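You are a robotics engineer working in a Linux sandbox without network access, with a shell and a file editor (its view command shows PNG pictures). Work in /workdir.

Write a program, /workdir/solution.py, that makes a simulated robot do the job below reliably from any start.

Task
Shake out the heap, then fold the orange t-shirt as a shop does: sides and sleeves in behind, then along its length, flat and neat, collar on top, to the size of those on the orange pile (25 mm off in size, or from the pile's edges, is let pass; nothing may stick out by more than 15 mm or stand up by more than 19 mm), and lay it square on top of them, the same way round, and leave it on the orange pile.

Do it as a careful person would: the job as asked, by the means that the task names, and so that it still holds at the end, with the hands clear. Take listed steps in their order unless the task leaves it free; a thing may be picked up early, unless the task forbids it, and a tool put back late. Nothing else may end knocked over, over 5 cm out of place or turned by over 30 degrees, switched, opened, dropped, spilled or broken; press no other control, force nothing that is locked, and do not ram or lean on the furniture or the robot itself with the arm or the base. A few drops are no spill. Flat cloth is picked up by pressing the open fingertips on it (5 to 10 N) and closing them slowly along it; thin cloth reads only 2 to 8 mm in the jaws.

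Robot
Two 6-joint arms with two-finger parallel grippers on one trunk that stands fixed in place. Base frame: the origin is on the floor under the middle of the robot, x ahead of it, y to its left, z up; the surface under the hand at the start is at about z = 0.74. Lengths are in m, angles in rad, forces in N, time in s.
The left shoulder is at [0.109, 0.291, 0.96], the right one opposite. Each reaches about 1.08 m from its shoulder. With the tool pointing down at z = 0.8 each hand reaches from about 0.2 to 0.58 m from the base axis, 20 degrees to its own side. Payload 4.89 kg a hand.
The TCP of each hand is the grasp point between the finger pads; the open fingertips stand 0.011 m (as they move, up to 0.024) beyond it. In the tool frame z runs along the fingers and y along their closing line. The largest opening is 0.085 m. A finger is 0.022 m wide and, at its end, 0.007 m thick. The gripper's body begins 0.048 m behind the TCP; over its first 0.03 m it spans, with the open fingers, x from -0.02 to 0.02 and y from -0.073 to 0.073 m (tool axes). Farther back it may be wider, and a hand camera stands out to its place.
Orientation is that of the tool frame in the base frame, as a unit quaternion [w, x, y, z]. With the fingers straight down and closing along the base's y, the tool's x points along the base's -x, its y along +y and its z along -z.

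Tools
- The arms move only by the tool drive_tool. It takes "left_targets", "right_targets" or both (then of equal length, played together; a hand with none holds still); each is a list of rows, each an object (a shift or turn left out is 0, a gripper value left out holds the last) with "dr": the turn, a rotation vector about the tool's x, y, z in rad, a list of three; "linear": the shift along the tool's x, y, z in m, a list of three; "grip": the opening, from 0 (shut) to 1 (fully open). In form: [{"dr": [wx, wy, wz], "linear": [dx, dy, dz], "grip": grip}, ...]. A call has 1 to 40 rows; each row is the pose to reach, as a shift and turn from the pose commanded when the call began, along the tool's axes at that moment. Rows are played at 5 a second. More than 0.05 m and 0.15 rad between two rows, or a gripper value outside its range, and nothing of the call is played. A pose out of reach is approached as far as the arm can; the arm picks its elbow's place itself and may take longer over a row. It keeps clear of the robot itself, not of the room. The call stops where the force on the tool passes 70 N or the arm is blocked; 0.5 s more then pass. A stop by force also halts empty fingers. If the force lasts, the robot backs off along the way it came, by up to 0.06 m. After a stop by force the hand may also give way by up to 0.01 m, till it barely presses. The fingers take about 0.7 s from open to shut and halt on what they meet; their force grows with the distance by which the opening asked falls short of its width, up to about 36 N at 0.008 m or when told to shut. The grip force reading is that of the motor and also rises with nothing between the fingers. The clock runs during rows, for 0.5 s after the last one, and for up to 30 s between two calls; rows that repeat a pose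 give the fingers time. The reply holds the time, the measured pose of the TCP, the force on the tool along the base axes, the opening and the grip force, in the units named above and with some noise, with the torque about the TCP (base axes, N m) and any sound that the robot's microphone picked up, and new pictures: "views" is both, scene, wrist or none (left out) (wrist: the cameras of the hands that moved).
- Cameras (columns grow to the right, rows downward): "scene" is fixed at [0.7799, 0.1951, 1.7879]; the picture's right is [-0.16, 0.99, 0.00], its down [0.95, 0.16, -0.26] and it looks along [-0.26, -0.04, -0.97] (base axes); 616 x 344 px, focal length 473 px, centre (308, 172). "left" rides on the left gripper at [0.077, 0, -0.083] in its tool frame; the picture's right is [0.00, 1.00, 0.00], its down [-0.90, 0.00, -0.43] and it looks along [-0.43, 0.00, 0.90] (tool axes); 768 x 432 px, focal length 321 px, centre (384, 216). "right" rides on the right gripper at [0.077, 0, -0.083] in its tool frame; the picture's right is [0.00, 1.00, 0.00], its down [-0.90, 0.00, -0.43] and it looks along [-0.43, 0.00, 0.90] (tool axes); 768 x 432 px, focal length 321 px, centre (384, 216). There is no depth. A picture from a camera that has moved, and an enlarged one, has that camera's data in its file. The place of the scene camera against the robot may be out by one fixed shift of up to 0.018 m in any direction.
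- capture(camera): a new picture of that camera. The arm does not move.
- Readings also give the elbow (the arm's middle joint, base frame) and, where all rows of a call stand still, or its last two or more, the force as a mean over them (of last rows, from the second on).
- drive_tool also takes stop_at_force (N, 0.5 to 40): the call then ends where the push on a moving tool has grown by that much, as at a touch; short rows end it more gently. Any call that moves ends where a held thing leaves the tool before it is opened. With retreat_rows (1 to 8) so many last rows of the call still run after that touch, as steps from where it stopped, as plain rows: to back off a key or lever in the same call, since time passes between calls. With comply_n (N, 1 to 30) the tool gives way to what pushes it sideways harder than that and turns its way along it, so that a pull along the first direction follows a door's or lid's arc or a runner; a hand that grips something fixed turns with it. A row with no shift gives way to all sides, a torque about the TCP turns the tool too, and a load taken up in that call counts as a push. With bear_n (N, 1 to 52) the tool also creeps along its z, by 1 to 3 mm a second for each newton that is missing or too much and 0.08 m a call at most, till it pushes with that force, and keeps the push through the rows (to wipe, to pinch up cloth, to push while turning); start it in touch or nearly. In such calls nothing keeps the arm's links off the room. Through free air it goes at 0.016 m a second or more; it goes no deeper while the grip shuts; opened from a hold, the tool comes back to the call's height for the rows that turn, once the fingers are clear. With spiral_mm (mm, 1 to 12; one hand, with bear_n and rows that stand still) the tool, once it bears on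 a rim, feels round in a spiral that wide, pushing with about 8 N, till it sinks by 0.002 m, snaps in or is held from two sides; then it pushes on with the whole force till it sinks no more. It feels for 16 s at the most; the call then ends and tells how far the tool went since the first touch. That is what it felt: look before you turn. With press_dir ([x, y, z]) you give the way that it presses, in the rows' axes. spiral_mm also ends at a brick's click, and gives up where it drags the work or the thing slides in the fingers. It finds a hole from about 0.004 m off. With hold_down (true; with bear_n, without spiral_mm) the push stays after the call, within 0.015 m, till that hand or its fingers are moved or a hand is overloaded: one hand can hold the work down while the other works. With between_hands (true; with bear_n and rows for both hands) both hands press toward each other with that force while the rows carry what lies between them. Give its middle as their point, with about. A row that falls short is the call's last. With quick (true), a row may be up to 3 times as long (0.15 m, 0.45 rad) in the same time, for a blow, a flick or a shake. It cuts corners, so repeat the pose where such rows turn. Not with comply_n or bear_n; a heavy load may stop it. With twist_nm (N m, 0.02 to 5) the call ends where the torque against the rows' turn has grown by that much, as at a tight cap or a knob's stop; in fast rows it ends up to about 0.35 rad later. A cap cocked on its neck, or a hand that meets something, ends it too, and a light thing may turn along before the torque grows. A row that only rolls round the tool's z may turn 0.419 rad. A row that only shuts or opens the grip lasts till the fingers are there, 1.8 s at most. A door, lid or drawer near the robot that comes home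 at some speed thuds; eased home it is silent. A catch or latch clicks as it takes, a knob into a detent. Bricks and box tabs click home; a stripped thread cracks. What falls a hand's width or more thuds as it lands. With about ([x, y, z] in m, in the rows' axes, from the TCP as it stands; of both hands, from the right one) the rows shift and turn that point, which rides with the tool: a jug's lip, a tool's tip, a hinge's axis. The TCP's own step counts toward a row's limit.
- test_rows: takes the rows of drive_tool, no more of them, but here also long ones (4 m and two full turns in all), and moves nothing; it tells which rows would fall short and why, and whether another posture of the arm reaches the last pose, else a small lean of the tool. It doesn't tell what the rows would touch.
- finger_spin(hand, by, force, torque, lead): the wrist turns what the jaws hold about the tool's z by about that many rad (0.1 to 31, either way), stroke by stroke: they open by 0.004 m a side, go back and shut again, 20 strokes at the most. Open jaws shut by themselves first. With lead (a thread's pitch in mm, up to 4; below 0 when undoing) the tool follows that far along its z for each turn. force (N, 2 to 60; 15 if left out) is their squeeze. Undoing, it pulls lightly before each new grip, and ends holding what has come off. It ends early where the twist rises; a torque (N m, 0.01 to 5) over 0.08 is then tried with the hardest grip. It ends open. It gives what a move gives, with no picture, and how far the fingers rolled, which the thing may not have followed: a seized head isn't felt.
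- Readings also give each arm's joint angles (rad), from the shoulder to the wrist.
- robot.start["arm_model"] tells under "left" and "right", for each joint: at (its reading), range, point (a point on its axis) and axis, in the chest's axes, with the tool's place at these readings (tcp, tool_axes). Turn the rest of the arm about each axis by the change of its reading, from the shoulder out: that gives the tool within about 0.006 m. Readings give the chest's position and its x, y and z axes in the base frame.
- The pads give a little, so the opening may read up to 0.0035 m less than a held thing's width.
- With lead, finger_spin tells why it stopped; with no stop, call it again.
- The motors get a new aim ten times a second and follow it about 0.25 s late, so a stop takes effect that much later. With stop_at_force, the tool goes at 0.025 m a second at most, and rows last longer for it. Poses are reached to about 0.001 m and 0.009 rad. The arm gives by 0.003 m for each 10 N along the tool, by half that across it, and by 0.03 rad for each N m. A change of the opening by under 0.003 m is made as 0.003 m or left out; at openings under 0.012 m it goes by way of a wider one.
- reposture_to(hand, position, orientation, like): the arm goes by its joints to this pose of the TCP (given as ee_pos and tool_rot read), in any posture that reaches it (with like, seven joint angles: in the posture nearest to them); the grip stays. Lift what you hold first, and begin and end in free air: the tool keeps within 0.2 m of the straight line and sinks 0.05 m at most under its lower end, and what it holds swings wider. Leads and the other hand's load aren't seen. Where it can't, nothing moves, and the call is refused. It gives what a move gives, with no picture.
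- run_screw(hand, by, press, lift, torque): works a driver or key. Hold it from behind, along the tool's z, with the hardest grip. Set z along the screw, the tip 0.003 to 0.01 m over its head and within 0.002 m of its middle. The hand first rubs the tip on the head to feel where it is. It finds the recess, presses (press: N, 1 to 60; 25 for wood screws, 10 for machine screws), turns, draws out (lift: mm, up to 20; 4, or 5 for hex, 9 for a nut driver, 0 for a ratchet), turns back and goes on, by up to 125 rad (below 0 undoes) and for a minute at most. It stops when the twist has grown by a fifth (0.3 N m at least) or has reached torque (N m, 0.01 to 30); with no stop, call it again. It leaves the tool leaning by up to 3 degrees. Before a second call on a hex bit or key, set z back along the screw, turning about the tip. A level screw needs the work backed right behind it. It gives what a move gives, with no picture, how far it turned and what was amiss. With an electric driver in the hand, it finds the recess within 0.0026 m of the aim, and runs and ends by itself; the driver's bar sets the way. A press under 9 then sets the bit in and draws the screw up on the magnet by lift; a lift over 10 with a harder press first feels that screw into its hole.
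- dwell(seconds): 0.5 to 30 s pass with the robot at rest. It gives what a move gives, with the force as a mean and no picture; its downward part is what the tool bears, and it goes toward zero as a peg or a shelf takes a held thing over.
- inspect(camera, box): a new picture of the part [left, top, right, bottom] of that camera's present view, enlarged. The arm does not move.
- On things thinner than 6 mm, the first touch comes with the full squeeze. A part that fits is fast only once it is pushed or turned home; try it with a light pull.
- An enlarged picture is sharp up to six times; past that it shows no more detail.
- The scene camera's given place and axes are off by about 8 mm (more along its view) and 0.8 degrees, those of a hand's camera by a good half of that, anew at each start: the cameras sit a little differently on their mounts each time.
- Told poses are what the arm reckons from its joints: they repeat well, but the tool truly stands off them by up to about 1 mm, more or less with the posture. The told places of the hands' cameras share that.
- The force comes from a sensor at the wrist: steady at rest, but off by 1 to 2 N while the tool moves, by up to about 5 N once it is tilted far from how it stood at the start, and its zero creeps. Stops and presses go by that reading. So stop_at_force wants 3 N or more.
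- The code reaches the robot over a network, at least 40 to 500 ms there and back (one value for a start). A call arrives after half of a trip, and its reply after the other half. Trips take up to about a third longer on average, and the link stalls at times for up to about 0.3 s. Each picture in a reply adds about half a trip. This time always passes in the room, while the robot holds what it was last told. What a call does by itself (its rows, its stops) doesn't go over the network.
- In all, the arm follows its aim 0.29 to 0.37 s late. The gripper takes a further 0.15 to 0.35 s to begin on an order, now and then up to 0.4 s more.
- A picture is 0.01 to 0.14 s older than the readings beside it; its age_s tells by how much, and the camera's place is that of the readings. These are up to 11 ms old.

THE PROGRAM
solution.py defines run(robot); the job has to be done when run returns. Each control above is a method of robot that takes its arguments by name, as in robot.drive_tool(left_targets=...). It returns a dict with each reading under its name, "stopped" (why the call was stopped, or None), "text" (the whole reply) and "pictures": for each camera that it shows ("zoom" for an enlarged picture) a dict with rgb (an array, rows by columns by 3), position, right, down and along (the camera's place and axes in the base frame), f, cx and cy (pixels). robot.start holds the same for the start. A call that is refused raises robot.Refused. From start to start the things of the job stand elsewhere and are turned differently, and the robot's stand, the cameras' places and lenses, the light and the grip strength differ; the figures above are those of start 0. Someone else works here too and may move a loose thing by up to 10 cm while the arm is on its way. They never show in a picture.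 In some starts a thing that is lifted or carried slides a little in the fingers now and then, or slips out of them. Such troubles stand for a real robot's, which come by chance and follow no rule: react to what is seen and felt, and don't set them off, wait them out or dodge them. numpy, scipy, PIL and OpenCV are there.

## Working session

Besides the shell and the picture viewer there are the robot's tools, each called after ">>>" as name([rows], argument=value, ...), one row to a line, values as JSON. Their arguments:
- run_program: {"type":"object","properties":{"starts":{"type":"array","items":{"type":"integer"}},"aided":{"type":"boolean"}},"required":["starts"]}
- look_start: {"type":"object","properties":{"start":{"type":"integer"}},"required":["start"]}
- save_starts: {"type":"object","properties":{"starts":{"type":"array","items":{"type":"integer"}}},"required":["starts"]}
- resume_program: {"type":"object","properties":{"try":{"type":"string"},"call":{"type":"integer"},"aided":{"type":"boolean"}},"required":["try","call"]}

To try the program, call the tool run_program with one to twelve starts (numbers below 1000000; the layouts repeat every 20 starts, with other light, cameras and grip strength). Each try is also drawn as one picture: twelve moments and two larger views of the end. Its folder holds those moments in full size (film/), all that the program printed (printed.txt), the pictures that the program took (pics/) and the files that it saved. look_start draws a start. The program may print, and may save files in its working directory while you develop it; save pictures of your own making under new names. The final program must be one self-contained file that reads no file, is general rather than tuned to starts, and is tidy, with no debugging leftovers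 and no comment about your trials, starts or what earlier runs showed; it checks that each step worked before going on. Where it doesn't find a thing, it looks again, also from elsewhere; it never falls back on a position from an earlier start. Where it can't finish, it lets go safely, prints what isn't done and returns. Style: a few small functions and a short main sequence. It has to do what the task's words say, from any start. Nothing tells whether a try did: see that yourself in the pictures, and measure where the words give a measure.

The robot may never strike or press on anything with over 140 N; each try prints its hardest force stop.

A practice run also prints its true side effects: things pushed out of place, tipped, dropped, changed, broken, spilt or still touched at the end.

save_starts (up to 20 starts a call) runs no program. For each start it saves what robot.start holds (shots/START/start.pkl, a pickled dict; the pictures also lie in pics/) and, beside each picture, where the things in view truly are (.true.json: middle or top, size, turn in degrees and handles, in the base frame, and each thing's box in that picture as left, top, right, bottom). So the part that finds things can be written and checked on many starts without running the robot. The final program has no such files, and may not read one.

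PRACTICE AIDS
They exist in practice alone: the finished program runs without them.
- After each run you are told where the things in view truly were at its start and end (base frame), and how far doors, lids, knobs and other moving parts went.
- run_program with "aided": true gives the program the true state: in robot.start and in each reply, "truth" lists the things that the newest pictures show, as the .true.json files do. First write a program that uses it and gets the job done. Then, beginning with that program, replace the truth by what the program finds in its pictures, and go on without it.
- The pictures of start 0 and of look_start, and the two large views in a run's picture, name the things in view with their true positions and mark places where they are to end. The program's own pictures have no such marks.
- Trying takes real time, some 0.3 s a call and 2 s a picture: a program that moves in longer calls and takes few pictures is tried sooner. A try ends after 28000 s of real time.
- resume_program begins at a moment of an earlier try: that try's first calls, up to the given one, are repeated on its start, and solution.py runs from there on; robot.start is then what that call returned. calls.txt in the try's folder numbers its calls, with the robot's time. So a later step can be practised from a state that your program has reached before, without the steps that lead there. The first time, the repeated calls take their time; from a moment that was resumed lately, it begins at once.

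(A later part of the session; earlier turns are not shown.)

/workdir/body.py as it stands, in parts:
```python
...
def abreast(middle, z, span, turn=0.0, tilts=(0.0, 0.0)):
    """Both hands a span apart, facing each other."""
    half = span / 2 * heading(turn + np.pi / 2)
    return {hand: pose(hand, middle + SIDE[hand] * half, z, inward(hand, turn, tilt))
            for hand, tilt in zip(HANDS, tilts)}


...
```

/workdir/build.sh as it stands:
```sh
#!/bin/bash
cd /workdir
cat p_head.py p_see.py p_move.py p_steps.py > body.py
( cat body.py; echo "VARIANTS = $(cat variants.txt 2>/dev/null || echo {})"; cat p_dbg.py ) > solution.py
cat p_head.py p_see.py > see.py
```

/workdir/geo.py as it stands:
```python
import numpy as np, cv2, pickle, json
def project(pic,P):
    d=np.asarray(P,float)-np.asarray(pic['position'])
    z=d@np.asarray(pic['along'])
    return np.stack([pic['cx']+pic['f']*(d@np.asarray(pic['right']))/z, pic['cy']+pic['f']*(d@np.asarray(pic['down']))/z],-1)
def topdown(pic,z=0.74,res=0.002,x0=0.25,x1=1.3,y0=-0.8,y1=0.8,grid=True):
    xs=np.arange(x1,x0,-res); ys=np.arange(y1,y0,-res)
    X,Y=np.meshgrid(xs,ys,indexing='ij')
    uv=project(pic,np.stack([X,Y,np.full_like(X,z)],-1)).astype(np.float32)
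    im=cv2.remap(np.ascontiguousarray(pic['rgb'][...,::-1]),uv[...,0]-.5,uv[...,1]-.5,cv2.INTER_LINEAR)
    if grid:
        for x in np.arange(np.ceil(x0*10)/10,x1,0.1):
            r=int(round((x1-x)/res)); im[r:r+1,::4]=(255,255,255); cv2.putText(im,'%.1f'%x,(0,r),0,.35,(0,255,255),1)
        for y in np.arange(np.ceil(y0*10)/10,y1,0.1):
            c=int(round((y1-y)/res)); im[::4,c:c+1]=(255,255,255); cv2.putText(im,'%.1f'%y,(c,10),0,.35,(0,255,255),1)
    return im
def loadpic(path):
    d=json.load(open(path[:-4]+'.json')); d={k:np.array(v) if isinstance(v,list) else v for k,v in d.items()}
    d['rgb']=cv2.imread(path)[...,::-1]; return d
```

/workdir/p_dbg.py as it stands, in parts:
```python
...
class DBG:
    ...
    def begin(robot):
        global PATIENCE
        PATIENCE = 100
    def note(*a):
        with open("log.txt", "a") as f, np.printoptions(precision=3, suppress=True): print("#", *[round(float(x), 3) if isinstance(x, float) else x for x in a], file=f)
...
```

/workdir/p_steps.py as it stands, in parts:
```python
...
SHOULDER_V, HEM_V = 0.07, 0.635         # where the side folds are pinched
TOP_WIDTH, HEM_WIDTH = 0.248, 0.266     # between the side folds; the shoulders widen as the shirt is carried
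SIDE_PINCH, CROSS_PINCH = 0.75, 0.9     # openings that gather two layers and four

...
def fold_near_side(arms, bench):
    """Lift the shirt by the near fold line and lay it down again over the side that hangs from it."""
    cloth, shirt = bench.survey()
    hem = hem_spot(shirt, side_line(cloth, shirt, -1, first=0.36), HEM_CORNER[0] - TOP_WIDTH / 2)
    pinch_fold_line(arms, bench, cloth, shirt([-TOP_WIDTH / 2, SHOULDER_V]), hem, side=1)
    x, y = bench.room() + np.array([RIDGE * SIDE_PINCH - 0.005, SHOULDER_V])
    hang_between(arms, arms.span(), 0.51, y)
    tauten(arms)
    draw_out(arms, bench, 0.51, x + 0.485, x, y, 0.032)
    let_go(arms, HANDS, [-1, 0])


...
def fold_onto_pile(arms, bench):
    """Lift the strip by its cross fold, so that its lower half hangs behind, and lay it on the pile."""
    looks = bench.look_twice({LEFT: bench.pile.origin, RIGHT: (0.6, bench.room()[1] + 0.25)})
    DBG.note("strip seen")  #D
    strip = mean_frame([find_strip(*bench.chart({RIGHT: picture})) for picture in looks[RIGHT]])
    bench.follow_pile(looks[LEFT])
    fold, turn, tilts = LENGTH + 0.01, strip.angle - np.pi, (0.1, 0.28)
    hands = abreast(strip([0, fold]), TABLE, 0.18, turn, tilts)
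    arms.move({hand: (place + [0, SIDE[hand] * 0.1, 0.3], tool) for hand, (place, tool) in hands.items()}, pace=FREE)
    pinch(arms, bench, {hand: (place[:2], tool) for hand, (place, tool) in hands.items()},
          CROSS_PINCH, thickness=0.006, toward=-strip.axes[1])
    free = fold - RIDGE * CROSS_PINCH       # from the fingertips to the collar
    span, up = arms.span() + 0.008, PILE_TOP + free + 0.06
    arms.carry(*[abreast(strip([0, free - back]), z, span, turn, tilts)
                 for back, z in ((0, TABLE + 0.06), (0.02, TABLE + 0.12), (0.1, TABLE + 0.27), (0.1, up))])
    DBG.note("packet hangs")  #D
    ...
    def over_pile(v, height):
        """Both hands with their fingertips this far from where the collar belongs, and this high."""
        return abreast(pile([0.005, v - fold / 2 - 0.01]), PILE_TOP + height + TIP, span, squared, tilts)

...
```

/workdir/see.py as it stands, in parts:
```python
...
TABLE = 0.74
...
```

>>> run_program(starts=[7], aided=true)

```text
start 7: the program ran to its end; ended at 16 s after 56 calls; force stops 0; side effects: none; picture: runs/017_start7/film.png
truly, at the start (base frame, m): orange pile top [0.583, 0.347, 0.79], turned -84.0 degrees; orange t-shirt middle [0.616, -0.132, 0.784], its own corners (two of the hem, then the upper outer ends) [[0.71, -0.124, 0.743], [0.606, -0.151, 0.742], [0.697, -0.007, 0.752], [0.685, -0.192, 0.741]], the middle of its top edge [0.507, -0.101, 0.744], 12% lying open; folded orange t-shirt middle [0.577, 0.342, 0.775], turned -83.0 degrees; folded orange t-shirt middle [0.592, 0.355, 0.755], turned -85.0 degrees; shirt board middle [0.583, 0.347, 0.743], turned -84.0 degrees
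truly, at the end (base frame, m): orange pile top [0.583, 0.347, 0.79], turned -84.0 degrees; orange t-shirt middle [0.616, -0.132, 0.784], its own corners (two of the hem, then the upper outer ends) [[0.71, -0.124, 0.743], [0.606, -0.151, 0.742], [0.697, -0.007, 0.752], [0.685, -0.192, 0.741]], the middle of its top edge [0.507, -0.101, 0.744], 12% lying open; folded orange t-shirt middle [0.577, 0.342, 0.775], turned -83.0 degrees; folded orange t-shirt middle [0.592, 0.355, 0.755], turned -85.0 degrees; shirt board middle [0.583, 0.347, 0.743], turned -84.0 degrees; polishing cloth middle [0.715, 0.607, 0.759], its own corners [[0.86, 0.567, 0.741], [0.738, 0.556, 0.741], [0.621, 0.708, 0.758], [0.713, 0.57, 0.782]], 23% lying open
37197388 [array([0.0003, 0.    , 0.0002]), array([-0.0013, -0.0001,  0.    ])] t: 7.5 left_ee_pos: [0.5903, -0.12, 1.0002] left_tool_rot: [-0.001, 0.999, 0.002, -0.048] left_ft_force: [0.6, -0.3, 0.1] left_ft_torque: [0.06, 0.08, 0.0] left_finger_gap: 0.0764 left_finger_force: 0
[0.6, 0.4] (0.1, 0.28) 0.14 0.83 every row is in reach
[0.6, 0.4] (0.1, 0.28) 0.14 1.2 every row is in reach
[0.6, 0.4] (0.1, 0.28) 0.12 0.83 every row is in reach
[0.6, 0.4] (0.1, 0.28) 0.12 1.2 every row is in reach
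[0.6, 0.4] (0.1, 0.28) 0.1 0.83 every row is in reach
[0.6, 0.4] (0.1, 0.28) 0.1 1.2 every row is in reach
[0.6, 0.4] (0.1, 0.28) 0.08 0.83 every row is in reach
[0.6, 0.4] (0.1, 0.28) 0.08 1.2 every row is in reach
[0.6, 0.4] (0.15, 0.35) 0.14 0.83 every row is in reach
[0.6, 0.4] (0.15, 0.35) 0.14 1.2 every row is in reach
[0.6, 0.4] (0.15, 0.35) 0.12 0.83 every row is in reach
[0.6, 0.4] (0.15, 0.35) 0.12 1.2 every row is in reach
[0.6, 0.4] (0.15, 0.35) 0.1 0.83 every row is in reach
[0.6, 0.4] (0.15, 0.35) 0.1 1.2 every row is in reach
[0.6, 0.4] (0.15, 0.35) 0.08 0.83 every row is in reach
[0.6, 0.4] (0.15, 0.35) 0.08 1.2 every row is in reach
[0.6, 0.4] (0.25, 0.4) 0.14 0.83 every row is in reach
[0.6, 0.4] (0.25, 0.4) 0.14 1.2 every row is in reach
[0.6, 0.4] (0.25, 0.4) 0.12 0.83 every row is in reach
[0.6, 0.4] (0.25, 0.4) 0.12 1.2 every row is in reach
[0.6, 0.4] (0.25, 0.4) 0.1 0.83 every row is in reach
[0.6, 0.4] (0.25, 0.4) 0.1 1.2 every row is in reach
[0.6, 0.4] (0.25, 0.4) 0.08 0.83 every row is in reach
[0.6, 0.4] (0.25, 0.4) 0.08 1.2 every row is in reach
real 0.12 0.1200020416492986 [array([-0.0005, -0.0002, -0.0002]), array([ 0.0002, -0.0002, -0.0002])] t: 14.1 left_ee_pos: [0.5995, 0.4598, 0.9998] left_tool_rot: [0.038, 0.707, 0.706, -0.035] left_ft_force: [0.2, 0.6, 0.2] left_ft_torque: [-0.05, 0.01, -0.02] left_finger_gap: 0.0764 left_finger_force
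real 0.1 0.10040199201211097 [array([-0.0002,  0.0003,  0.0007]), array([ 0.    , -0.0001,  0.0001])] t: 15.2 left_ee_pos: [0.5998, 0.4503, 1.0007] left_tool_rot: [0.038, 0.707, 0.706, -0.035] left_ft_force: [0.4, 0.9, 0.0] left_ft_torque: [-0.11, 0.09, 0.0] left_finger_gap: 0.0764 left_finger_force: 
real 0.08 0.08000156248474152 [array([ 0.0003,  0.    , -0.0002]), array([ 0.0003, -0.    ,  0.0003])] t: 16.3 left_ee_pos: [0.6003, 0.44, 0.9998] left_tool_rot: [0.031, 0.706, 0.706, -0.036] left_ft_force: [0.4, 0.8, 0.0] left_ft_torque: [-0.1, 0.1, -0.01] left_finger_gap: 0.0764 left_finger_force: 0.
```

```bash
cd /workdir; cut -c1-170 runs/017_start7/printed.txt | head -30; cat variants.txt; cat edges.py; cat hangw.py
```

```text
[0.55, -0.12] (0.1, 0.28) 0.14 0.77 every row is in reach
[0.55, -0.12] (0.1, 0.28) 0.14 1.2 every row is in reach
[0.55, -0.12] (0.1, 0.28) 0.12 0.77 every row is in reach
[0.55, -0.12] (0.1, 0.28) 0.12 1.2 every row is in reach
[0.55, -0.12] (0.1, 0.28) 0.1 0.77 every row is in reach
[0.55, -0.12] (0.1, 0.28) 0.1 1.2 every row is in reach
[0.55, -0.12] (0.1, 0.28) 0.08 0.77 every row is in reach
[0.55, -0.12] (0.1, 0.28) 0.08 1.2 every row is in reach
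[0.55, -0.12] (0.15, 0.35) 0.14 0.77 every row is in reach
[0.55, -0.12] (0.15, 0.35) 0.14 1.2 every row is in reach
[0.55, -0.12] (0.15, 0.35) 0.12 0.77 every row is in reach
[0.55, -0.12] (0.15, 0.35) 0.12 1.2 every row is in reach
[0.55, -0.12] (0.15, 0.35) 0.1 0.77 every row is in reach
[0.55, -0.12] (0.15, 0.35) 0.1 1.2 every row is in reach
[0.55, -0.12] (0.15, 0.35) 0.08 0.77 every row is in reach
[0.55, -0.12] (0.15, 0.35) 0.08 1.2 every row is in reach
[0.55, -0.12] (0.25, 0.4) 0.14 0.77 every row is in reach
[0.55, -0.12] (0.25, 0.4) 0.14 1.2 every row is in reach
[0.55, -0.12] (0.25, 0.4) 0.12 0.77 every row is in reach
[0.55, -0.12] (0.25, 0.4) 0.12 1.2 every row is in reach
[0.55, -0.12] (0.25, 0.4) 0.1 0.77 every row is in reach
[0.55, -0.12] (0.25, 0.4) 0.1 1.2 every row is in reach
[0.55, -0.12] (0.25, 0.4) 0.08 0.77 every row is in reach
[0.55, -0.12] (0.25, 0.4) 0.08 1.2 every row is in reach
real 0.12 0.11980542558665692 [array([ 0.0001, -0.0001,  0.0006]), array([ 0.0003, -0.0004, -0.0005])] t: 5.3 left_ee_pos: [0.6101, -0.1201, 1.0006] left_tool_rot: [0.0, 
real 0.1 0.09870506572613182 [array([-0.0003, -0.0005, -0.0007]), array([0.001 , 0.0001, 0.0001])] t: 6.4 left_ee_pos: [0.5997, -0.1205, 0.9993] left_tool_rot: [0.004, 0.
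real 0.08 0.08160030637197388 [array([0.0003, 0.    , 0.0002]), array([-0.0013, -0.0001,  0.    ])] t: 7.5 left_ee_pos: [0.5903, -0.12, 1.0002] left_tool_rot: [-0.001, 0.
[0.6, 0.4] (0.1, 0.28) 0.14 0.83 every row is in reach
[0.6, 0.4] (0.1, 0.28) 0.14 1.2 every row is in reach
[0.6, 0.4] (0.1, 0.28) 0.12 0.83 every row is in reach
{}
import sys
from tags import *
import body as P
from body import *
P.DBG=type('D',(),{'note':staticmethod(lambda *a:None),'save':staticmethod(lambda *a:None)})
def looks(r):
    """pairs of left pictures taken by look_twice, and side views"""
    fs=sorted(glob.glob(r+'/pics/*_left.json')); out=[]
    J=[(int(os.path.basename(f)[:3]),json.load(open(f))) for f in fs]
    for (n,a),(m,b) in zip(J,J[1:]):
        if m<=n+2 and a['along'][2]<-.8 and b['along'][2]<-.8 and a['along'][1]<-.3 and b['along'][1]>.3 and a['position'][2]>1.3: out.append((n,m))
    return out
if __name__=='__main__':
  rows=[]
  for pre in sys.argv[1:]:
    for r in runs(pre):
      s=r.split('start')[1]
      th=json.load(open(f'shots/{int(s)%20}/pics/000_scene.true.json'))['things']
      B=Frame(th[0]['top'][:2],np.radians(th[0]['yaw']+270))
      L=lambda n,h='left':loadpic(f'{r}/pics/{n:03d}_{h}.png')
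      tb=table_colour(L(1)); LK=looks(r)
      def cl(n,z): return cloth_and_print(orangeness(colours(L(n),level(z)),tb))
      F=[find_shape(cl(n,.78)[0]*within(B.origin,.31),outline(FOLDED,mirrored(FOLDED)),B.angle+np.radians(np.arange(-6,7,2)))[0] for n in LK[0]]
      for pair in LK[1:]:
        if os.path.exists(f'{r}/pics/{pair[0]:03d}_right.png'): continue
        # F[k] is where the top pile shirt (u -3, v +5, +0.8 deg from the board) appears in look k
        c=[cl(n,.80) for n in pair]; VS=[-.13,-.1,-.05,0,.08,.15]
        far=[reach(c[0][0],F[0]([0,v]),F[0].axes[0])-.003 for v in VS]; near=[reach(c[1][0],F[1]([0,v]),-F[1].axes[0])+.003 for v in VS]
        ends=[np.mean([[reach(c[k][0],F[k]([u,0]),sg*F[k].axes[1])+sg*.005 for u in us] for k in (0,1)],0) for sg,us in ((-1,(-.072,0,.072)),(1,(-.1,0,.1)))]
        I=lambda x:np.int32(1000*np.nan_to_num(x)).tolist()
        print(pre,s,'near',I(near),'far',I(far),'collar',I(ends[0]),'fold',I(ends[1])); rows.append([near,far])
  print(np.round(1000*np.nanmean(rows,0)),np.round(1000*np.nanstd(rows,0)))
import sys,ast,re
from tags import *
from see import *
for r in runs(sys.argv[1]):
    s=r.split('start')[1]; L=open(r+'/log.txt').read().split('\n')
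    if not any(l.startswith('# packet hangs') for l in L): continue
    i=[k for k,l in enumerate(L) if l.startswith('# packet hangs')][0]
    def state(k):
        c=[j for j in range(k,0,-1) if L[j].startswith('[')][0]
        l,rr=[np.array(ast.literal_eval(x)) for x in re.findall(r'[lr] (\[.*?\])',L[c])]
        o=L[k]; own=np.array(ast.literal_eval(o[9:o.index('neck')].strip())); nk=np.array(ast.literal_eval(o[o.index('neck')+4:o.index('top')].strip())); co=np.array(ast.literal_eval(o[o.index('corners')+7:].strip()))
        F=Frame((l+rr)[:2]/2,angle_of(l-rr)+np.pi/2); f=lambda p:np.int32(1000*np.c_[F.local(np.atleast_2d(p)[:,:2]),np.atleast_2d(p)[:,2]-l[2]]).tolist() if np.shape(p)[-1]==3 else np.int32(1000*F.local(p)).tolist()
        return f'hem {f(own[:2])} slv {f(own[2:])} neck {f(nk)[0]} corners {f(co)}'
    ks=[k for k in range(i-2,i+1) if L[k].startswith('      own')]
    if ks: print(s,state(ks[-1]))
```

```bash
cd /workdir; nproc; cat tags.py; cat fin2.py; ls runs/016_start315; tail -45 runs/016_start315/calls.txt | cut -c1-140; grep -n -A60 'page down' runs/016_start315/log.txt | cut -c1-220 | grep -v own
```

```text
2
import sys,glob,os,re,json
from geo import *; from montage import *
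from st import runs,sets
def tags(r):
    """note name -> list of call numbers (last call with pictures before the note)"""
    n=0; last=0; T={}; own={}; S=[int(x) for x in sets(r)]+[999]*9
    for l in open(r+'/log.txt'):
        if l.startswith('['):
            if 'PIC' in l: n+=1; last=S[n]
        elif l.startswith('# hang ') or l.startswith('# captured'):
            n+=1; last=S[n]; T.setdefault('hang',[]).append(last)
        elif l.startswith('#'):
            k=' '.join(re.match(r'#\s*([A-Za-z ]*)',l).group(1).split())
            T.setdefault(k,[]).append(last)
        elif l.startswith('      own'): own[last]=l.strip()
    return T,own
def top(r,n,cams=('left','right'),x0=.3,x1=1.1,y0=-.62,y1=.3,res=.002,z=.745,grid=True):
    im=None
    for c in cams:
        f=f'{r}/pics/{n:03d}_{c}.png'
        if not os.path.exists(f): continue
        p=loadpic(f); t=topdown(p,x0=x0,x1=x1,y0=y0,y1=y1,res=res,grid=False,z=z)
        Y=y1-res*np.arange(t.shape[1]); d=np.abs(Y-p['position'][1])[None,:]+9*(t.max(2)<1)
        if im is None: im,best=t,d
        else: k=d<best; im[k]=t[k]; best=np.minimum(d,best)
    if im is not None and grid:
        for x in np.arange(np.ceil(x0*10+.01)/10,x1,.1): im[int((x1-x)/res),::6]=255
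        for y in np.arange(np.ceil(y0*10+.01)/10,y1,.1): im[::6,int((y1-y)/res)]=255
    return im
def raw(r,n,c,s=.5):
    f=f'{r}/pics/{n:03d}_{c}.png'
    if not os.path.exists(f): return None
    im=cv2.imread(f); return cv2.resize(im,(int(768*s),int(432*s)),interpolation=cv2.INTER_AREA)
if __name__=='__main__':
    # python tags.py RUN starts|all cols  tag:index:cam[:scale] ...   (cam 'top' for top-down)
    pre,which,cols=sys.argv[1],sys.argv[2],int(sys.argv[3]); ims=[];lab=[]
    for r in runs(pre):
        s=r.split('start')[1]
        if which!='all' and s not in which.split(','): continue
        T,_=tags(r)
        for spec in sys.argv[4:]:
            t,i,c,*sc=spec.split(':'); t=t.replace('_',' ')
            L=T.get(t,[]); idx=range(len(L)) if i=='*' else [int(i)]
            for j in idx:
                if j>=len(L) or j<-len(L): continue
                im=top(r,L[j],res=float(sc[0]) if sc else .002) if c=='top' else raw(r,L[j],c,float(sc[0]) if sc else .5)
                if im is not None: ims.append(im); lab.append(f'{s} {t} {L[j]}')
    montage(ims,cols,'v/a.png',labels=lab)
import sys,ast
from tags import *
import see as P
from see import *
from old_head_013 import Frame
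ims=[];side=[];lab=[]
for r in runs(sys.argv[1]):
    s=r.split('start')[1]
    if sys.argv[2]!='all' and s not in sys.argv[2].split(','): continue
    T,own=tags(r)
    if 'final' not in T: continue
    th=json.load(open(f'shots/{int(s)%20}/pics/000_scene.true.json'))['things']
    B=Frame(th[0]['top'][:2],np.radians(th[0]['yaw']+270))
    n=T['final'][0]; prev=[k for k in T['looked'] if k<=n][-2:]
    vv,uu=np.mgrid[-.24:.24:.0015,.2:-.2:-.0015]; pts=np.dstack([B(np.dstack([uu,vv])),np.full(uu.shape,.807)])
    out=[]
    for k in prev:
        p=loadpic(f'{r}/pics/{k:03d}_left.png'); q=np.float32(project(p,pts.reshape(-1,3)).reshape(*uu.shape,2))-.5
        im=cv2.remap(np.ascontiguousarray(p['rgb'][...,::-1]),q[...,0],q[...,1],cv2.INTER_CUBIC)
        cv2.rectangle(im,(int((.2-.143)/.0015),int((.24-.186)/.0015)),(int((.2+.143)/.0015),int((.24+.186)/.0015)),(0,255,0),1); out.append(im)
    sd=cv2.imread(f'{r}/pics/{T["final side"][0]:03d}_right.png')[::-1,::-1][170:330,160:608]; sd=cv2.resize(sd,(out[0].shape[1]*2,int(160*out[0].shape[1]*2/448)))
    ims.append(np.vstack([np.hstack(out),sd]))
    l=own.get(prev[-1],''); lab.append(s+(' top '+l.split('top')[1].split()[0] if l else ''))
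    if l:
        c=np.array(ast.literal_eval(l[l.index('corners')+7:].strip())); oc=np.array(ast.literal_eval(l[4:l.index('neck')].strip())); nk=np.array(ast.literal_eval(l[l.index('neck')+4:l.index('top')].strip()))
        print(lab[-1],'corners',np.int32(1000*B.local(c[:,:2])).tolist(),'neck',np.int32(1000*B.local(nk[:2])).tolist(),'hem',np.int32(1000*np.c_[B.local(oc[:2,:2]),oc[:2,2]]).tolist())
montage(ims,int(sys.argv[3]) if len(sys.argv)>3 else 3,'v/a.png',labels=lab)
calls.txt
chart01.png
chart02.png
chart03.png
chart04.png
chart05.png
chart06.png
chart07.png
chart08.png
film
film.png
log.txt
pics
printed.txt
solution.py
46 127.7 s drive_tool
47 131.7 s drive_tool
48 134.1 s drive_tool
49 136.7 s drive_tool
50 138.1 s drive_tool
51 143.1 s drive_tool
52 145.4 s drive_tool
53 148.4 s drive_tool
54 150.9 s drive_tool
55 152.8 s drive_tool
56 154.6 s drive_tool
57 156.5 s drive_tool
58 158.3 s drive_tool
59 160.6 s drive_tool
60 166.1 s drive_tool
61 170.0 s drive_tool
62 172.3 s drive_tool
63 174.8 s drive_tool
64 176.3 s drive_tool
65 180.5 s drive_tool
66 182.8 s drive_tool
67 185.2 s drive_tool
68 187.1 s drive_tool
69 188.9 s drive_tool
70 191.6 s drive_tool
71 194.7 s drive_tool
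72 199.6 s drive_tool
73 201.9 s drive_tool
74 205.6 s drive_tool
75 209.1 s drive_tool
76 212.3 s drive_tool
77 214.8 s drive_tool
78 216.3 s drive_tool
79 220.5 s drive_tool
80 222.8 s drive_tool
81 226.7 s drive_tool
82 231.9 s drive_tool
83 236.0 s drive_tool
84 240.0 s drive_tool
85 241.9 s drive_tool
86 244.2 s drive_tool
87 247.6 s drive_tool
88 250.7 s drive_tool
89 253.4 s drive_tool
90 255.5 s drive_tool
193-[2926 t=199.6] l [0.66, 0.157, 0.915] F[-0.2, -0.3, -0.8] g30.4/0 r [0.649, -0.427, 0.868] F[0.6, -0.5, -0.4] g30.1/0   
195-[2934 t=201.9] l [0.566, 0.297, 1.25] F[0.2, 1.0, -0.8] g85.1/0 r [0.6, -0.329, 1.25] F[0.7, -0.4, -0.4] g85.1/0  PIC 
197-# looked
198-[2939 t=205.6] l [0.567, 0.138, 1.251] F[0.1, 1.4, -0.3] g85.1/0 r [0.6, -0.169, 1.25] F[0.4, -0.3, 0.1] g85.1/0  PIC 
200-# looked
201-[2943 t=209.1] l [0.567, 0.218, 1.25] F[0.2, 0.4, -1.1] g85.1/0 r [0.6, -0.248, 1.25] F[0.4, 0.0, 0.0] g85.1/0   
203-# strip seen
204-# chart 7
205-# side -1 [-116, -118, -118, -119, -119, -119, -119, -119, -118, -119, -117, -117, -117, -118, -120, -121, -122, -123, -125, -127, -129]
206-# side 1 [127, 127, 128, 128, 128, 127, 125, 125, 124, 124, 124, 125, 125, 126, 126, 126, 126, 127, 127, 127, 126, 126]
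207-# strip [0.242 0.248 0.253] [ 0.504 -0.471] [ 0.513 -0.1  ] 88.495
208-# chart 8
209-# side -1 [-119, -121, -122, -121, -121, -121, -120, -120, -119, -119, -117, -116, -115, -116, -117, -117, -118, -118, -119, -121, -121]
210-# side 1 [126, 126, 127, 127, 128, 126, 126, 127, 127, 126, 126, 127, 128, 129, 129, 130, 130, 131, 131, 132, 132, 132]
211-# strip [0.245 0.248 0.25 ] [ 0.5 -0.5] [ 0.511 -0.129] 88.281
212-# one pile [0.565 0.226] -95.649 0.775
213-# one pile [0.568 0.207] -93.921 0.762
214-# pile [0.567 0.216] -94.785
215-[2946 t=212.3] l [0.602, -0.007, 1.039] F[0.1, 0.7, 0.2] g85.1/0 r [0.424, -0.201, 1.039] F[0.7, -0.1, -0.1] g85.1/0   
217-[2949 t=214.8] l [0.602, -0.106, 0.83] F[-0.2, 1.1, -0.1] g76.3/0 r [0.422, -0.102, 0.829] F[0.6, 0.1, -0.3] g76.3/0   
219-[2958 t=216.3] l [0.603, -0.107, 0.769] F[-0.4, 0.2, -0.1] g76.3/0 r [0.422, -0.102, 0.77] F[0.1, 0.3, -0.1] g76.3/0   
221-[3037 t=220.5] l [0.601, -0.143, 0.769] F[0.2, 0.8, 10.3] g7.2/39 r [0.425, -0.137, 0.77] F[2.5, 3.0, 9.3] g6.5/30   
223-[3094 t=222.8] l [0.601, -0.143, 0.779] F[0.2, 1.5, -0.8] g7.2/39 r [0.424, -0.138, 0.782] F[1.2, 0.5, -0.9] g5.9/29  PIC 
225-# pinched {'left': 8.4, 'right': 6.8}
226-[3170 t=226.7] l [0.602, -0.244, 1.19] F[-0.5, -0.3, -0.9] g6.8/38 r [0.418, -0.238, 1.19] F[0.6, 0.2, -1.3] g5.9/28  PIC 
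228-# packet hangs
229-[3246 t=231.9] l [0.785, 0.298, 1.19] F[0.4, 0.6, -1.0] g6.8/38 r [0.769, 0.115, 1.193] F[0.8, 0.7, -0.9] g5.9/28   
231-[3303 t=236.0] l [0.424, 0.327, 0.827] F[1.8, 0.1, 1.2] g6.8/38 r [0.411, 0.142, 0.826] F[2.7, -0.1, 4.2] g5.9/29  PIC 
233-# packet laid
234-[3347 t=240.0] l [0.379, 0.331, 0.927] F[0.4, 0.9, -0.3] g29.5/0 r [0.366, 0.145, 0.925] F[-0.1, 0.6, -0.1] g30.1/0   
236-[3349 t=241.9] l [0.379, 0.33, 0.927] F[0.0, 1.0, -0.1] g29.5/0 r [0.529, -0.229, 1.152] F[0.2, 0.0, -0.1] g85.1/0   
238-[3352 t=244.2] l [0.567, 0.298, 1.25] F[0.3, 0.9, 0.0] g85.1/0 r [0.531, -0.229, 1.152] F[0.3, -0.4, -0.2] g85.1/0  PIC 
240-# looked
241-[3357 t=247.6] l [0.568, 0.138, 1.251] F[-0.3, 1.0, -0.1] g85.1/0 r [0.53, -0.229, 1.152] F[0.1, -0.4, -0.3] g85.1/0  PIC 
243-# looked
244-[3359 t=250.7] l [0.568, 0.217, 1.249] F[-0.1, 0.1, -0.4] g85.1/0 r [0.53, -0.229, 1.152] F[0.0, -0.4, -0.1] g85.1/0   
246-# final
247-[3364 t=253.4] l [0.568, 0.218, 1.249] F[0.4, 0.4, -0.5] g85.1/0 r [0.537, -0.141, 0.865] F[-0.5, 1.5, 1.4] g85.1/0  PIC 
249-# final side
250-[3365 t=255.5] l [0.568, 0.217, 1.249] F[0.3, 0.2, -0.3] g85.1/0 r [0.538, -0.242, 1.15] F[0.6, -0.3, -0.7] g85.1/0   
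252-# check [ 0.247 -2.661] 5.553 [15 18 19 21] 0.835
```

```bash
cd /workdir; grep -n -B14 -A8 'TROUBLE' runs/016_start331/log.txt | cut -c1-330 | head -60; cat hem.py; python hem.py 015 2>/dev/null | head -30; python hem.py 016 | head -30
```

```text
82-[1197 t=80.7] l [0.554, 0.188, 1.261] F[-0.6, -2.6, -0.3] g3.5/34 r [0.555, -0.55, 1.26] F[-0.7, 1.6, -0.6] g4.0/5   
83-      own [[0.548, 0.215, 1.246], [0.548, -0.135, 0.924], [0.55, -0.533, 1.228], [0.567, -0.033, 0.799]] neck [0.567, -0.396, 0.907] top 1.257 corners [[0.548, 0.215, 1.246], [0.548, -0.571, 1.243], [0.562, -0.565, 1.22], [0.555, 0.213, 1.238]]
84-[1225 t=82.5] l [0.553, 0.199, 1.261] F[0.0, -3.0, -0.5] g3.5/34 r [0.555, -0.56, 1.261] F[-0.4, 3.0, 0.0] g4.0/6   
85-      own [[0.548, 0.225, 1.246], [0.546, -0.135, 0.938], [0.549, -0.541, 1.229], [0.567, -0.031, 0.809]] neck [0.564, -0.394, 0.915] top 1.258 corners [[0.548, 0.225, 1.246], [0.547, -0.581, 1.244], [0.562, -0.573, 1.22], [0.555, 0.223, 1.238]]
86-# taut 0.759 [0.0, 0.3, 0.9, 1.7]
87-[1260 t=84.7] l [0.884, 0.23, 1.229] F[1.2, -4.7, -0.9] g3.3/34 r [0.884, -0.528, 1.23] F[-0.6, 3.2, -0.4] g4.0/5  PIC 
88-      own [[0.885, 0.255, 1.211], [0.875, -0.104, 0.908], [0.889, -0.511, 1.199], [0.967, -0.003, 0.79]] neck [0.926, -0.364, 0.888] top 1.228 corners [[0.885, 0.255, 1.211], [0.882, -0.55, 1.213], [0.903, -0.542, 1.194], [0.895, 0.252, 1.207]]
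89-[1336 t=89.8] l [0.374, 0.229, 0.866] F[0.0, -2.9, -0.4] g3.3/34 r [0.373, -0.53, 0.82] F[0.4, 1.9, 0.0] g4.0/5  PIC 
90-      own [[0.369, 0.256, 0.851], [0.602, -0.096, 0.742], [0.368, -0.511, 0.79], [0.752, 0.002, 0.741]] neck [0.656, -0.359, 0.742] top 0.861 corners [[0.369, 0.256, 0.851], [0.365, -0.551, 0.803], [0.634, -0.435, 0.742], [0.75, 0.028, 0.75]]
91-# laid
92-[1386 t=93.2] l [0.374, 0.23, 0.866] F[0.1, -1.6, -0.3] g3.3/34 r [0.374, -0.531, 0.92] F[-0.1, 1.5, -0.9] g29.7/0   
93-      own [[0.369, 0.256, 0.851], [0.586, -0.103, 0.741], [0.336, -0.541, 0.851], [0.739, -0.008, 0.741]] neck [0.628, -0.369, 0.742] top 0.903 corners [[0.315, -0.526, 0.85], [0.599, -0.444, 0.742], [0.738, 0.019, 0.751], [0.369, 0.256, 0.851]]
94-[1414 t=94.6] l [0.374, 0.229, 0.866] F[-0.1, -0.7, 0.8] g3.3/34 r [0.44, -0.495, 0.994] F[0.3, -1.4, -0.3] g71.3/1 stopped in row 3 (right hand): the force on the tool passed its limit at 70 N (the readings are from after the stop); the commanded pose is now the measured one PIC 
95-      own [[0.37, 0.256, 0.852], [0.59, -0.098, 0.741], [0.414, -0.406, 0.802], [0.739, -0.008, 0.741]] neck [0.626, -0.361, 0.742] top 0.861 corners [[0.37, 0.256, 0.852], [0.408, -0.44, 0.771], [0.599, -0.433, 0.742], [0.739, 0.019, 0.75]]
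96:# TROUBLE Trouble('stopped in row 3 (right hand): the force on the tool passed its limit at 70 N (the readings are from after the stop); the commanded pose is now the measured one')
97-[1508 t=99.7] l [0.56, -0.121, 1.659] F[9.8, -4.8, -0.1] g3.3/34 r [0.5, -0.479, 1.02] F[-1.7, -1.0, 1.1] g85.1/0   
98-      own [[0.569, -0.132, 1.633], [0.643, -0.12, 1.262], [0.563, -0.117, 0.932], [0.631, -0.203, 1.168]] neck [0.556, -0.257, 1.028] top 1.687 corners [[0.514, -0.133, 0.98], [0.519, -0.264, 1.009], [0.7, -0.199, 1.157], [0.63, -0.113, 1.296]]
99-      own [[0.569, -0.132, 1.633], [0.659, -0.1, 1.267], [0.574, -0.074, 0.935], [0.641, -0.188, 1.168]] neck [0.579, -0.216, 1.021] top 1.687 corners [[0.535, -0.087, 0.988], [0.542, -0.218, 1.0], [0.691, -0.215, 1.167], [0.679, -0.113, 1.102]]
100-# hang left length 0.721
101-[1579 t=104.4] l [0.559, 0.199, 1.29] F[9.1, -5.1, -0.6] g3.3/34 r [0.557, -0.099, 0.931] F[-0.3, -0.2, 0.4] g85.1/0  PIC 
102-      own [[0.565, 0.191, 1.262], [0.606, 0.181, 0.883], [0.573, -0.047, 0.745], [0.646, 0.117, 0.793]] neck [0.558, -0.058, 0.774] top 1.314 corners [[0.495, -0.063, 0.746], [0.614, -0.088, 0.758], [0.688, 0.164, 0.794], [0.56, 0.198, 1.268]]
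103-# chart 4
104-# tip [ 0.539 -0.078]
import sys,ast
from tags import *
from see import *
for r in runs(sys.argv[1]):
    s=r.split('start')[1]; T,own=tags(r)
    if 'packet laid' not in T: continue
    L=[l for l in open(r+'/log.txt') if l.startswith('# strip [')][:2]
    F=[]
    for l in L:
        v=[float(x) for x in l[8:].replace('[',' ').replace(']',' ').split()]; F.append(Frame(v[3:5],np.radians(v[7])))
    S=mean_frame(F)
    th=json.load(open(f'shots/{int(s)%20}/pics/000_scene.true.json'))['things']
    B=Frame(th[0]['top'][:2],np.radians(th[0]['yaw']+270))
    def oc(n):
        l=own.get(n); 
        if not l: return None,None
        return np.array(ast.literal_eval(l[4:l.index('neck')].strip())),np.array(ast.literal_eval(l[l.index('corners')+7:].strip()))
    line=s+' '
    for tag,Fr in (('strip seen',S),('packet hangs',S),('final',B)):
        if tag not in T: continue
        o,c=oc(T[tag][0])
        if o is None: continue
        line+=f'| {tag[:6]} hem u '+str(np.int32(1000*Fr.local(o[:2,:2])[:,0]).tolist())+' slv '+str(np.int32(1000*Fr.local(o[2:,:2])[:,0]).tolist())
        if tag=='packet hangs': line+=' v '+str(np.int32(1000*Fr.local(o[:,:2])[:,1]).tolist())
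        else: line+=' c '+str(sorted(np.int32(1000*Fr.local(c[:,:2]))[np.argsort(Fr.local(c[:,:2])[:,1])][:2,0].tolist()))
    print(line)
201 
203 
204 
206 
208 
209 
210 
213 
218 
219 
307 | strip  hem u [57, -27] slv [95, -50] c [-121, 118]| packet hem u [179, 236] slv [198, 243] v [928, 819, 852, 866]| final hem u [92, -44] slv [-3, 16] c [-124, 157]
311 | strip  hem u [66, -36] slv [92, -46] c [-113, 126]| packet hem u [159, 201] slv [152, 202] v [903, 829, 823, 833]| final hem u [79, -31] slv [9, 7] c [-150, 143]
315 | strip  hem u [39, -29] slv [83, -59] c [-97, 125]| packet hem u [230, 245] slv [263, 274] v [764, 667, 728, 679]| final hem u [71, -87] slv [-3, -23] c [-167, 138]
316 | strip  hem u [131, -24] slv [68, -50] c [-116, 118]| packet hem u [166, 201] slv [218, 211] v [978, 796, 838, 861]| final hem u [157, -56] slv [2, 25] c [-163, 157]
317 | strip  hem u [89, -40] slv [89, -46] c [-111, 104]| packet hem u [219, 230] slv [233, 262] v [853, 654, 719, 707]| final hem u [167, -54] slv [25, 29] c [-145, 167]
327 | strip  hem u [42, -15] slv [106, -43] c [-110, 120]| packet hem u [204, 265] slv [236, 282] v [915, 830, 841, 842]| final hem u [73, -34] slv [-10, -12] c [-141, 143]
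335 | strip  hem u [71, -30] slv [83, -52] c [-124, 107]| packet hem u [251, 221] slv [239, 262] v [799, 654, 712, 670]| final hem u [120, -56] slv [19, -20] c [-130, 149]
336 | strip  hem u [144, -61] slv [102, -43] c [-124, 112]| packet hem u [166, 210] slv [192, 227] v [921, 770, 857, 886]| final hem u [91, -83] slv [16, 60] c [-147, 124]
337 | strip  hem u [147, -56] slv [90, -39] c [-109, 122]| packet hem u [150, 184] slv [157, 182] v [891, 710, 769, 794]| final hem u [129, -84] slv [-4, 40] c [-136, 150]
347 | strip  hem u [99, -30] slv [108, -46] c [-91, 111]| packet hem u [170, 225] slv [194, 208] v [973, 857, 858, 889]| final hem u [131, -18] slv [4, 46] c [-132, 157]
355 | strip  hem u [42, -26] slv [84, -48] c [-89, 128]| packet hem u [237, 266] slv [232, 284] v [789, 688, 716, 690]| final hem u [97, -34] slv [22, 3] c [-156, 149]
```

```bash
cd /workdir; python - <<'EOF'
s=open('p_steps.py').read()
s=s.replace("TOP_WIDTH, HEM_WIDTH = 0.248, 0.266     # between the side folds; the shoulders widen as the shirt is carried\n",
"TOP_WIDTH, HEM_WIDTH = 0.268, 0.25      # between the side folds; a shorter flap at the hem would not turn under\n"
"CROSS_SPAN = 0.11                       # held any wider, the sleeves swing out as the folded shirt hangs\n")
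s=s.replace("HEM_CORNER[0] - TOP_WIDTH / 2)","HEM_CORNER[0] - HEM_WIDTH / 2)")
s=s.replace("abreast(strip([0, fold]), TABLE, 0.18, turn, tilts)","abreast(strip([0, fold]), TABLE, CROSS_SPAN, turn, tilts)")
s=s.replace("pile([0.005, v - fold","pile([0.003, v - fold")
open('p_steps.py','w').write(s)
s=open('p_dbg.py').read()
s=s.replace("""        global PATIENCE
        PATIENCE = 100
""","""        global PATIENCE, CROSS_SPAN
        PATIENCE = 100
        CROSS_SPAN = (0.09, 0.12)[int(robot.start["pictures"]["scene"]["rgb"].sum()) % 2]
        DBG.note("span", CROSS_SPAN)
""")
open('p_dbg.py','w').write(s)
EOF
./build.sh; cat mock2.py | head -40; timeout 500 python mock2.py 2>&1 | tail -5; grep span log.txt; rm -f chart*.png log.txt
```

```text
import pickle, numpy as np, json, copy, inspect, cv2, os, sys
from kin import *
from clear import clearance
import solution as P
from old_head_013 import Frame
from solution import HALF, mirrored, heading, angle_of
RES=.002; ORG=np.array([0.,-1.])
def px(p): return np.int32(np.round((np.asarray(p)-ORG)/RES))[...,::-1]
ORANGE=(185,105,55)
class Mock:
    class Refused(Exception): pass
    def __init__(s,n,lengths,classes):
        s.start=pickle.load(open(f'shots/{n}/start.pkl','rb')); T=json.load(open(f'shots/{n}/pics/000_scene.true.json'))['things']
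        s.pile=Frame(T[0]['top'][:2],np.radians(T[0]['yaw']+270)); s.lengths=list(lengths); s.classes=list(classes)
        s.st={k:v for k,v in copy.deepcopy(s.start).items() if k!='pictures'}; s.q={h:np.array(s.start[h+'_joint angles'])[J] for h in K}; s.n=0; s.rel={}; s.minc=(9,)
    def shirt(s,im,F,poly,logo=True):
        cv2.fillPoly(im,[px(F(poly))],ORANGE)
        if logo:
            cv2.circle(im,tuple(map(int,px(F([0,.182])))),17,(240,235,220),4); cv2.line(im,tuple(map(int,px(F([-.085,.26])))),tuple(map(int,px(F([.085,.26])))),(240,235,220),7)
    def pics(s):
        st=[f.function for f in inspect.stack()]; pos={h:np.array(s.st[h+'_ee_pos']) for h in K}
        im=np.zeros((700,1000,3),np.uint8); im[:]=(110,70,40); im[175:575,234:845]=(205,168,105)
        top=np.zeros_like(im); box=np.vstack([P.FOLDED,mirrored(P.FOLDED)]); cv2.fillPoly(top,[px(s.pile(box))],ORANGE)
        full=np.vstack([HALF,mirrored(HALF)]); hang=None
        if 'hang_up' in st: 
            if 'picture' in st: hang=(max(pos.values(),key=lambda p:p[2]),s.lengths.pop(0))
        elif 'catch_lowest' in st:
            h=max(pos,key=lambda h:pos[h][2]+.1*(s.st[h+'_finger_gap']<.02)); sg=P.SIDE[h]
            cv2.fillPoly(im,[px([[.55,-.12+sg*.02],[.62,-.12+sg*.2],[.48,-.12+sg*.2]])],ORANGE)
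        elif 'shake_out' in st and 'look_down' in st and 'pick_up' not in st:
            right,up=s.classes.pop(0); L,R=pos['left'][:2],s.rel['right'][:2]; away=L[0]>.7
            hem,tip=(L,R) if right else (R,L); m=(1 if right else -1)*(-1 if away else 1)
            a=np.array([-.35,.2]); b=np.array([.23,.65]); F0=Frame([0,0],0,m); ang=angle_of(hem-tip)-angle_of(F0(b-a)); F0=Frame([0,0],ang,m)
            F=Frame((hem+tip)/2-F0((a+b)/2),ang,m); s.shirt(im,F,np.vstack([HALF[:9],mirrored(HALF[:6])]),up)
        elif 'fold_near_side' in st:
            L,R=s.rel['left'][:2],s.rel['right'][:2]; m=1 if L[0]>.7 else -1; ang=angle_of(L-R)+m*.12; F=Frame(R-Frame([0,0],ang)([m*.18,.08]),ang)
            poly=full.copy(); poly[:,0]=m*np.minimum(m*poly[:,0],.18+.09*poly[:,1]); s.shirt(im,F,poly)
        elif 'fold_far_side' in st or 'fold_onto_pile' in st:
            m=-1 if 'fold_far_side' in st else 1; L,R=s.rel['left'][:2],s.rel['right'][:2]; ang=angle_of(L-R); F=Frame(R-Frame([0,0],ang)([m*.12,.068]),ang)
            poly=full.copy(); poly[:,0]=np.clip(poly[:,0],-.127,.127 if m>0 else 1); s.shirt(im,F,poly)
# pile [0.594 0.276] -100.905
# pile [0.594 0.278] -100.905
# pile [0.594 0.28 ] -101.177
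# check [  3.161 -13.086] -0.127 [19 19 20 20] 0.798

# span 0.12
```

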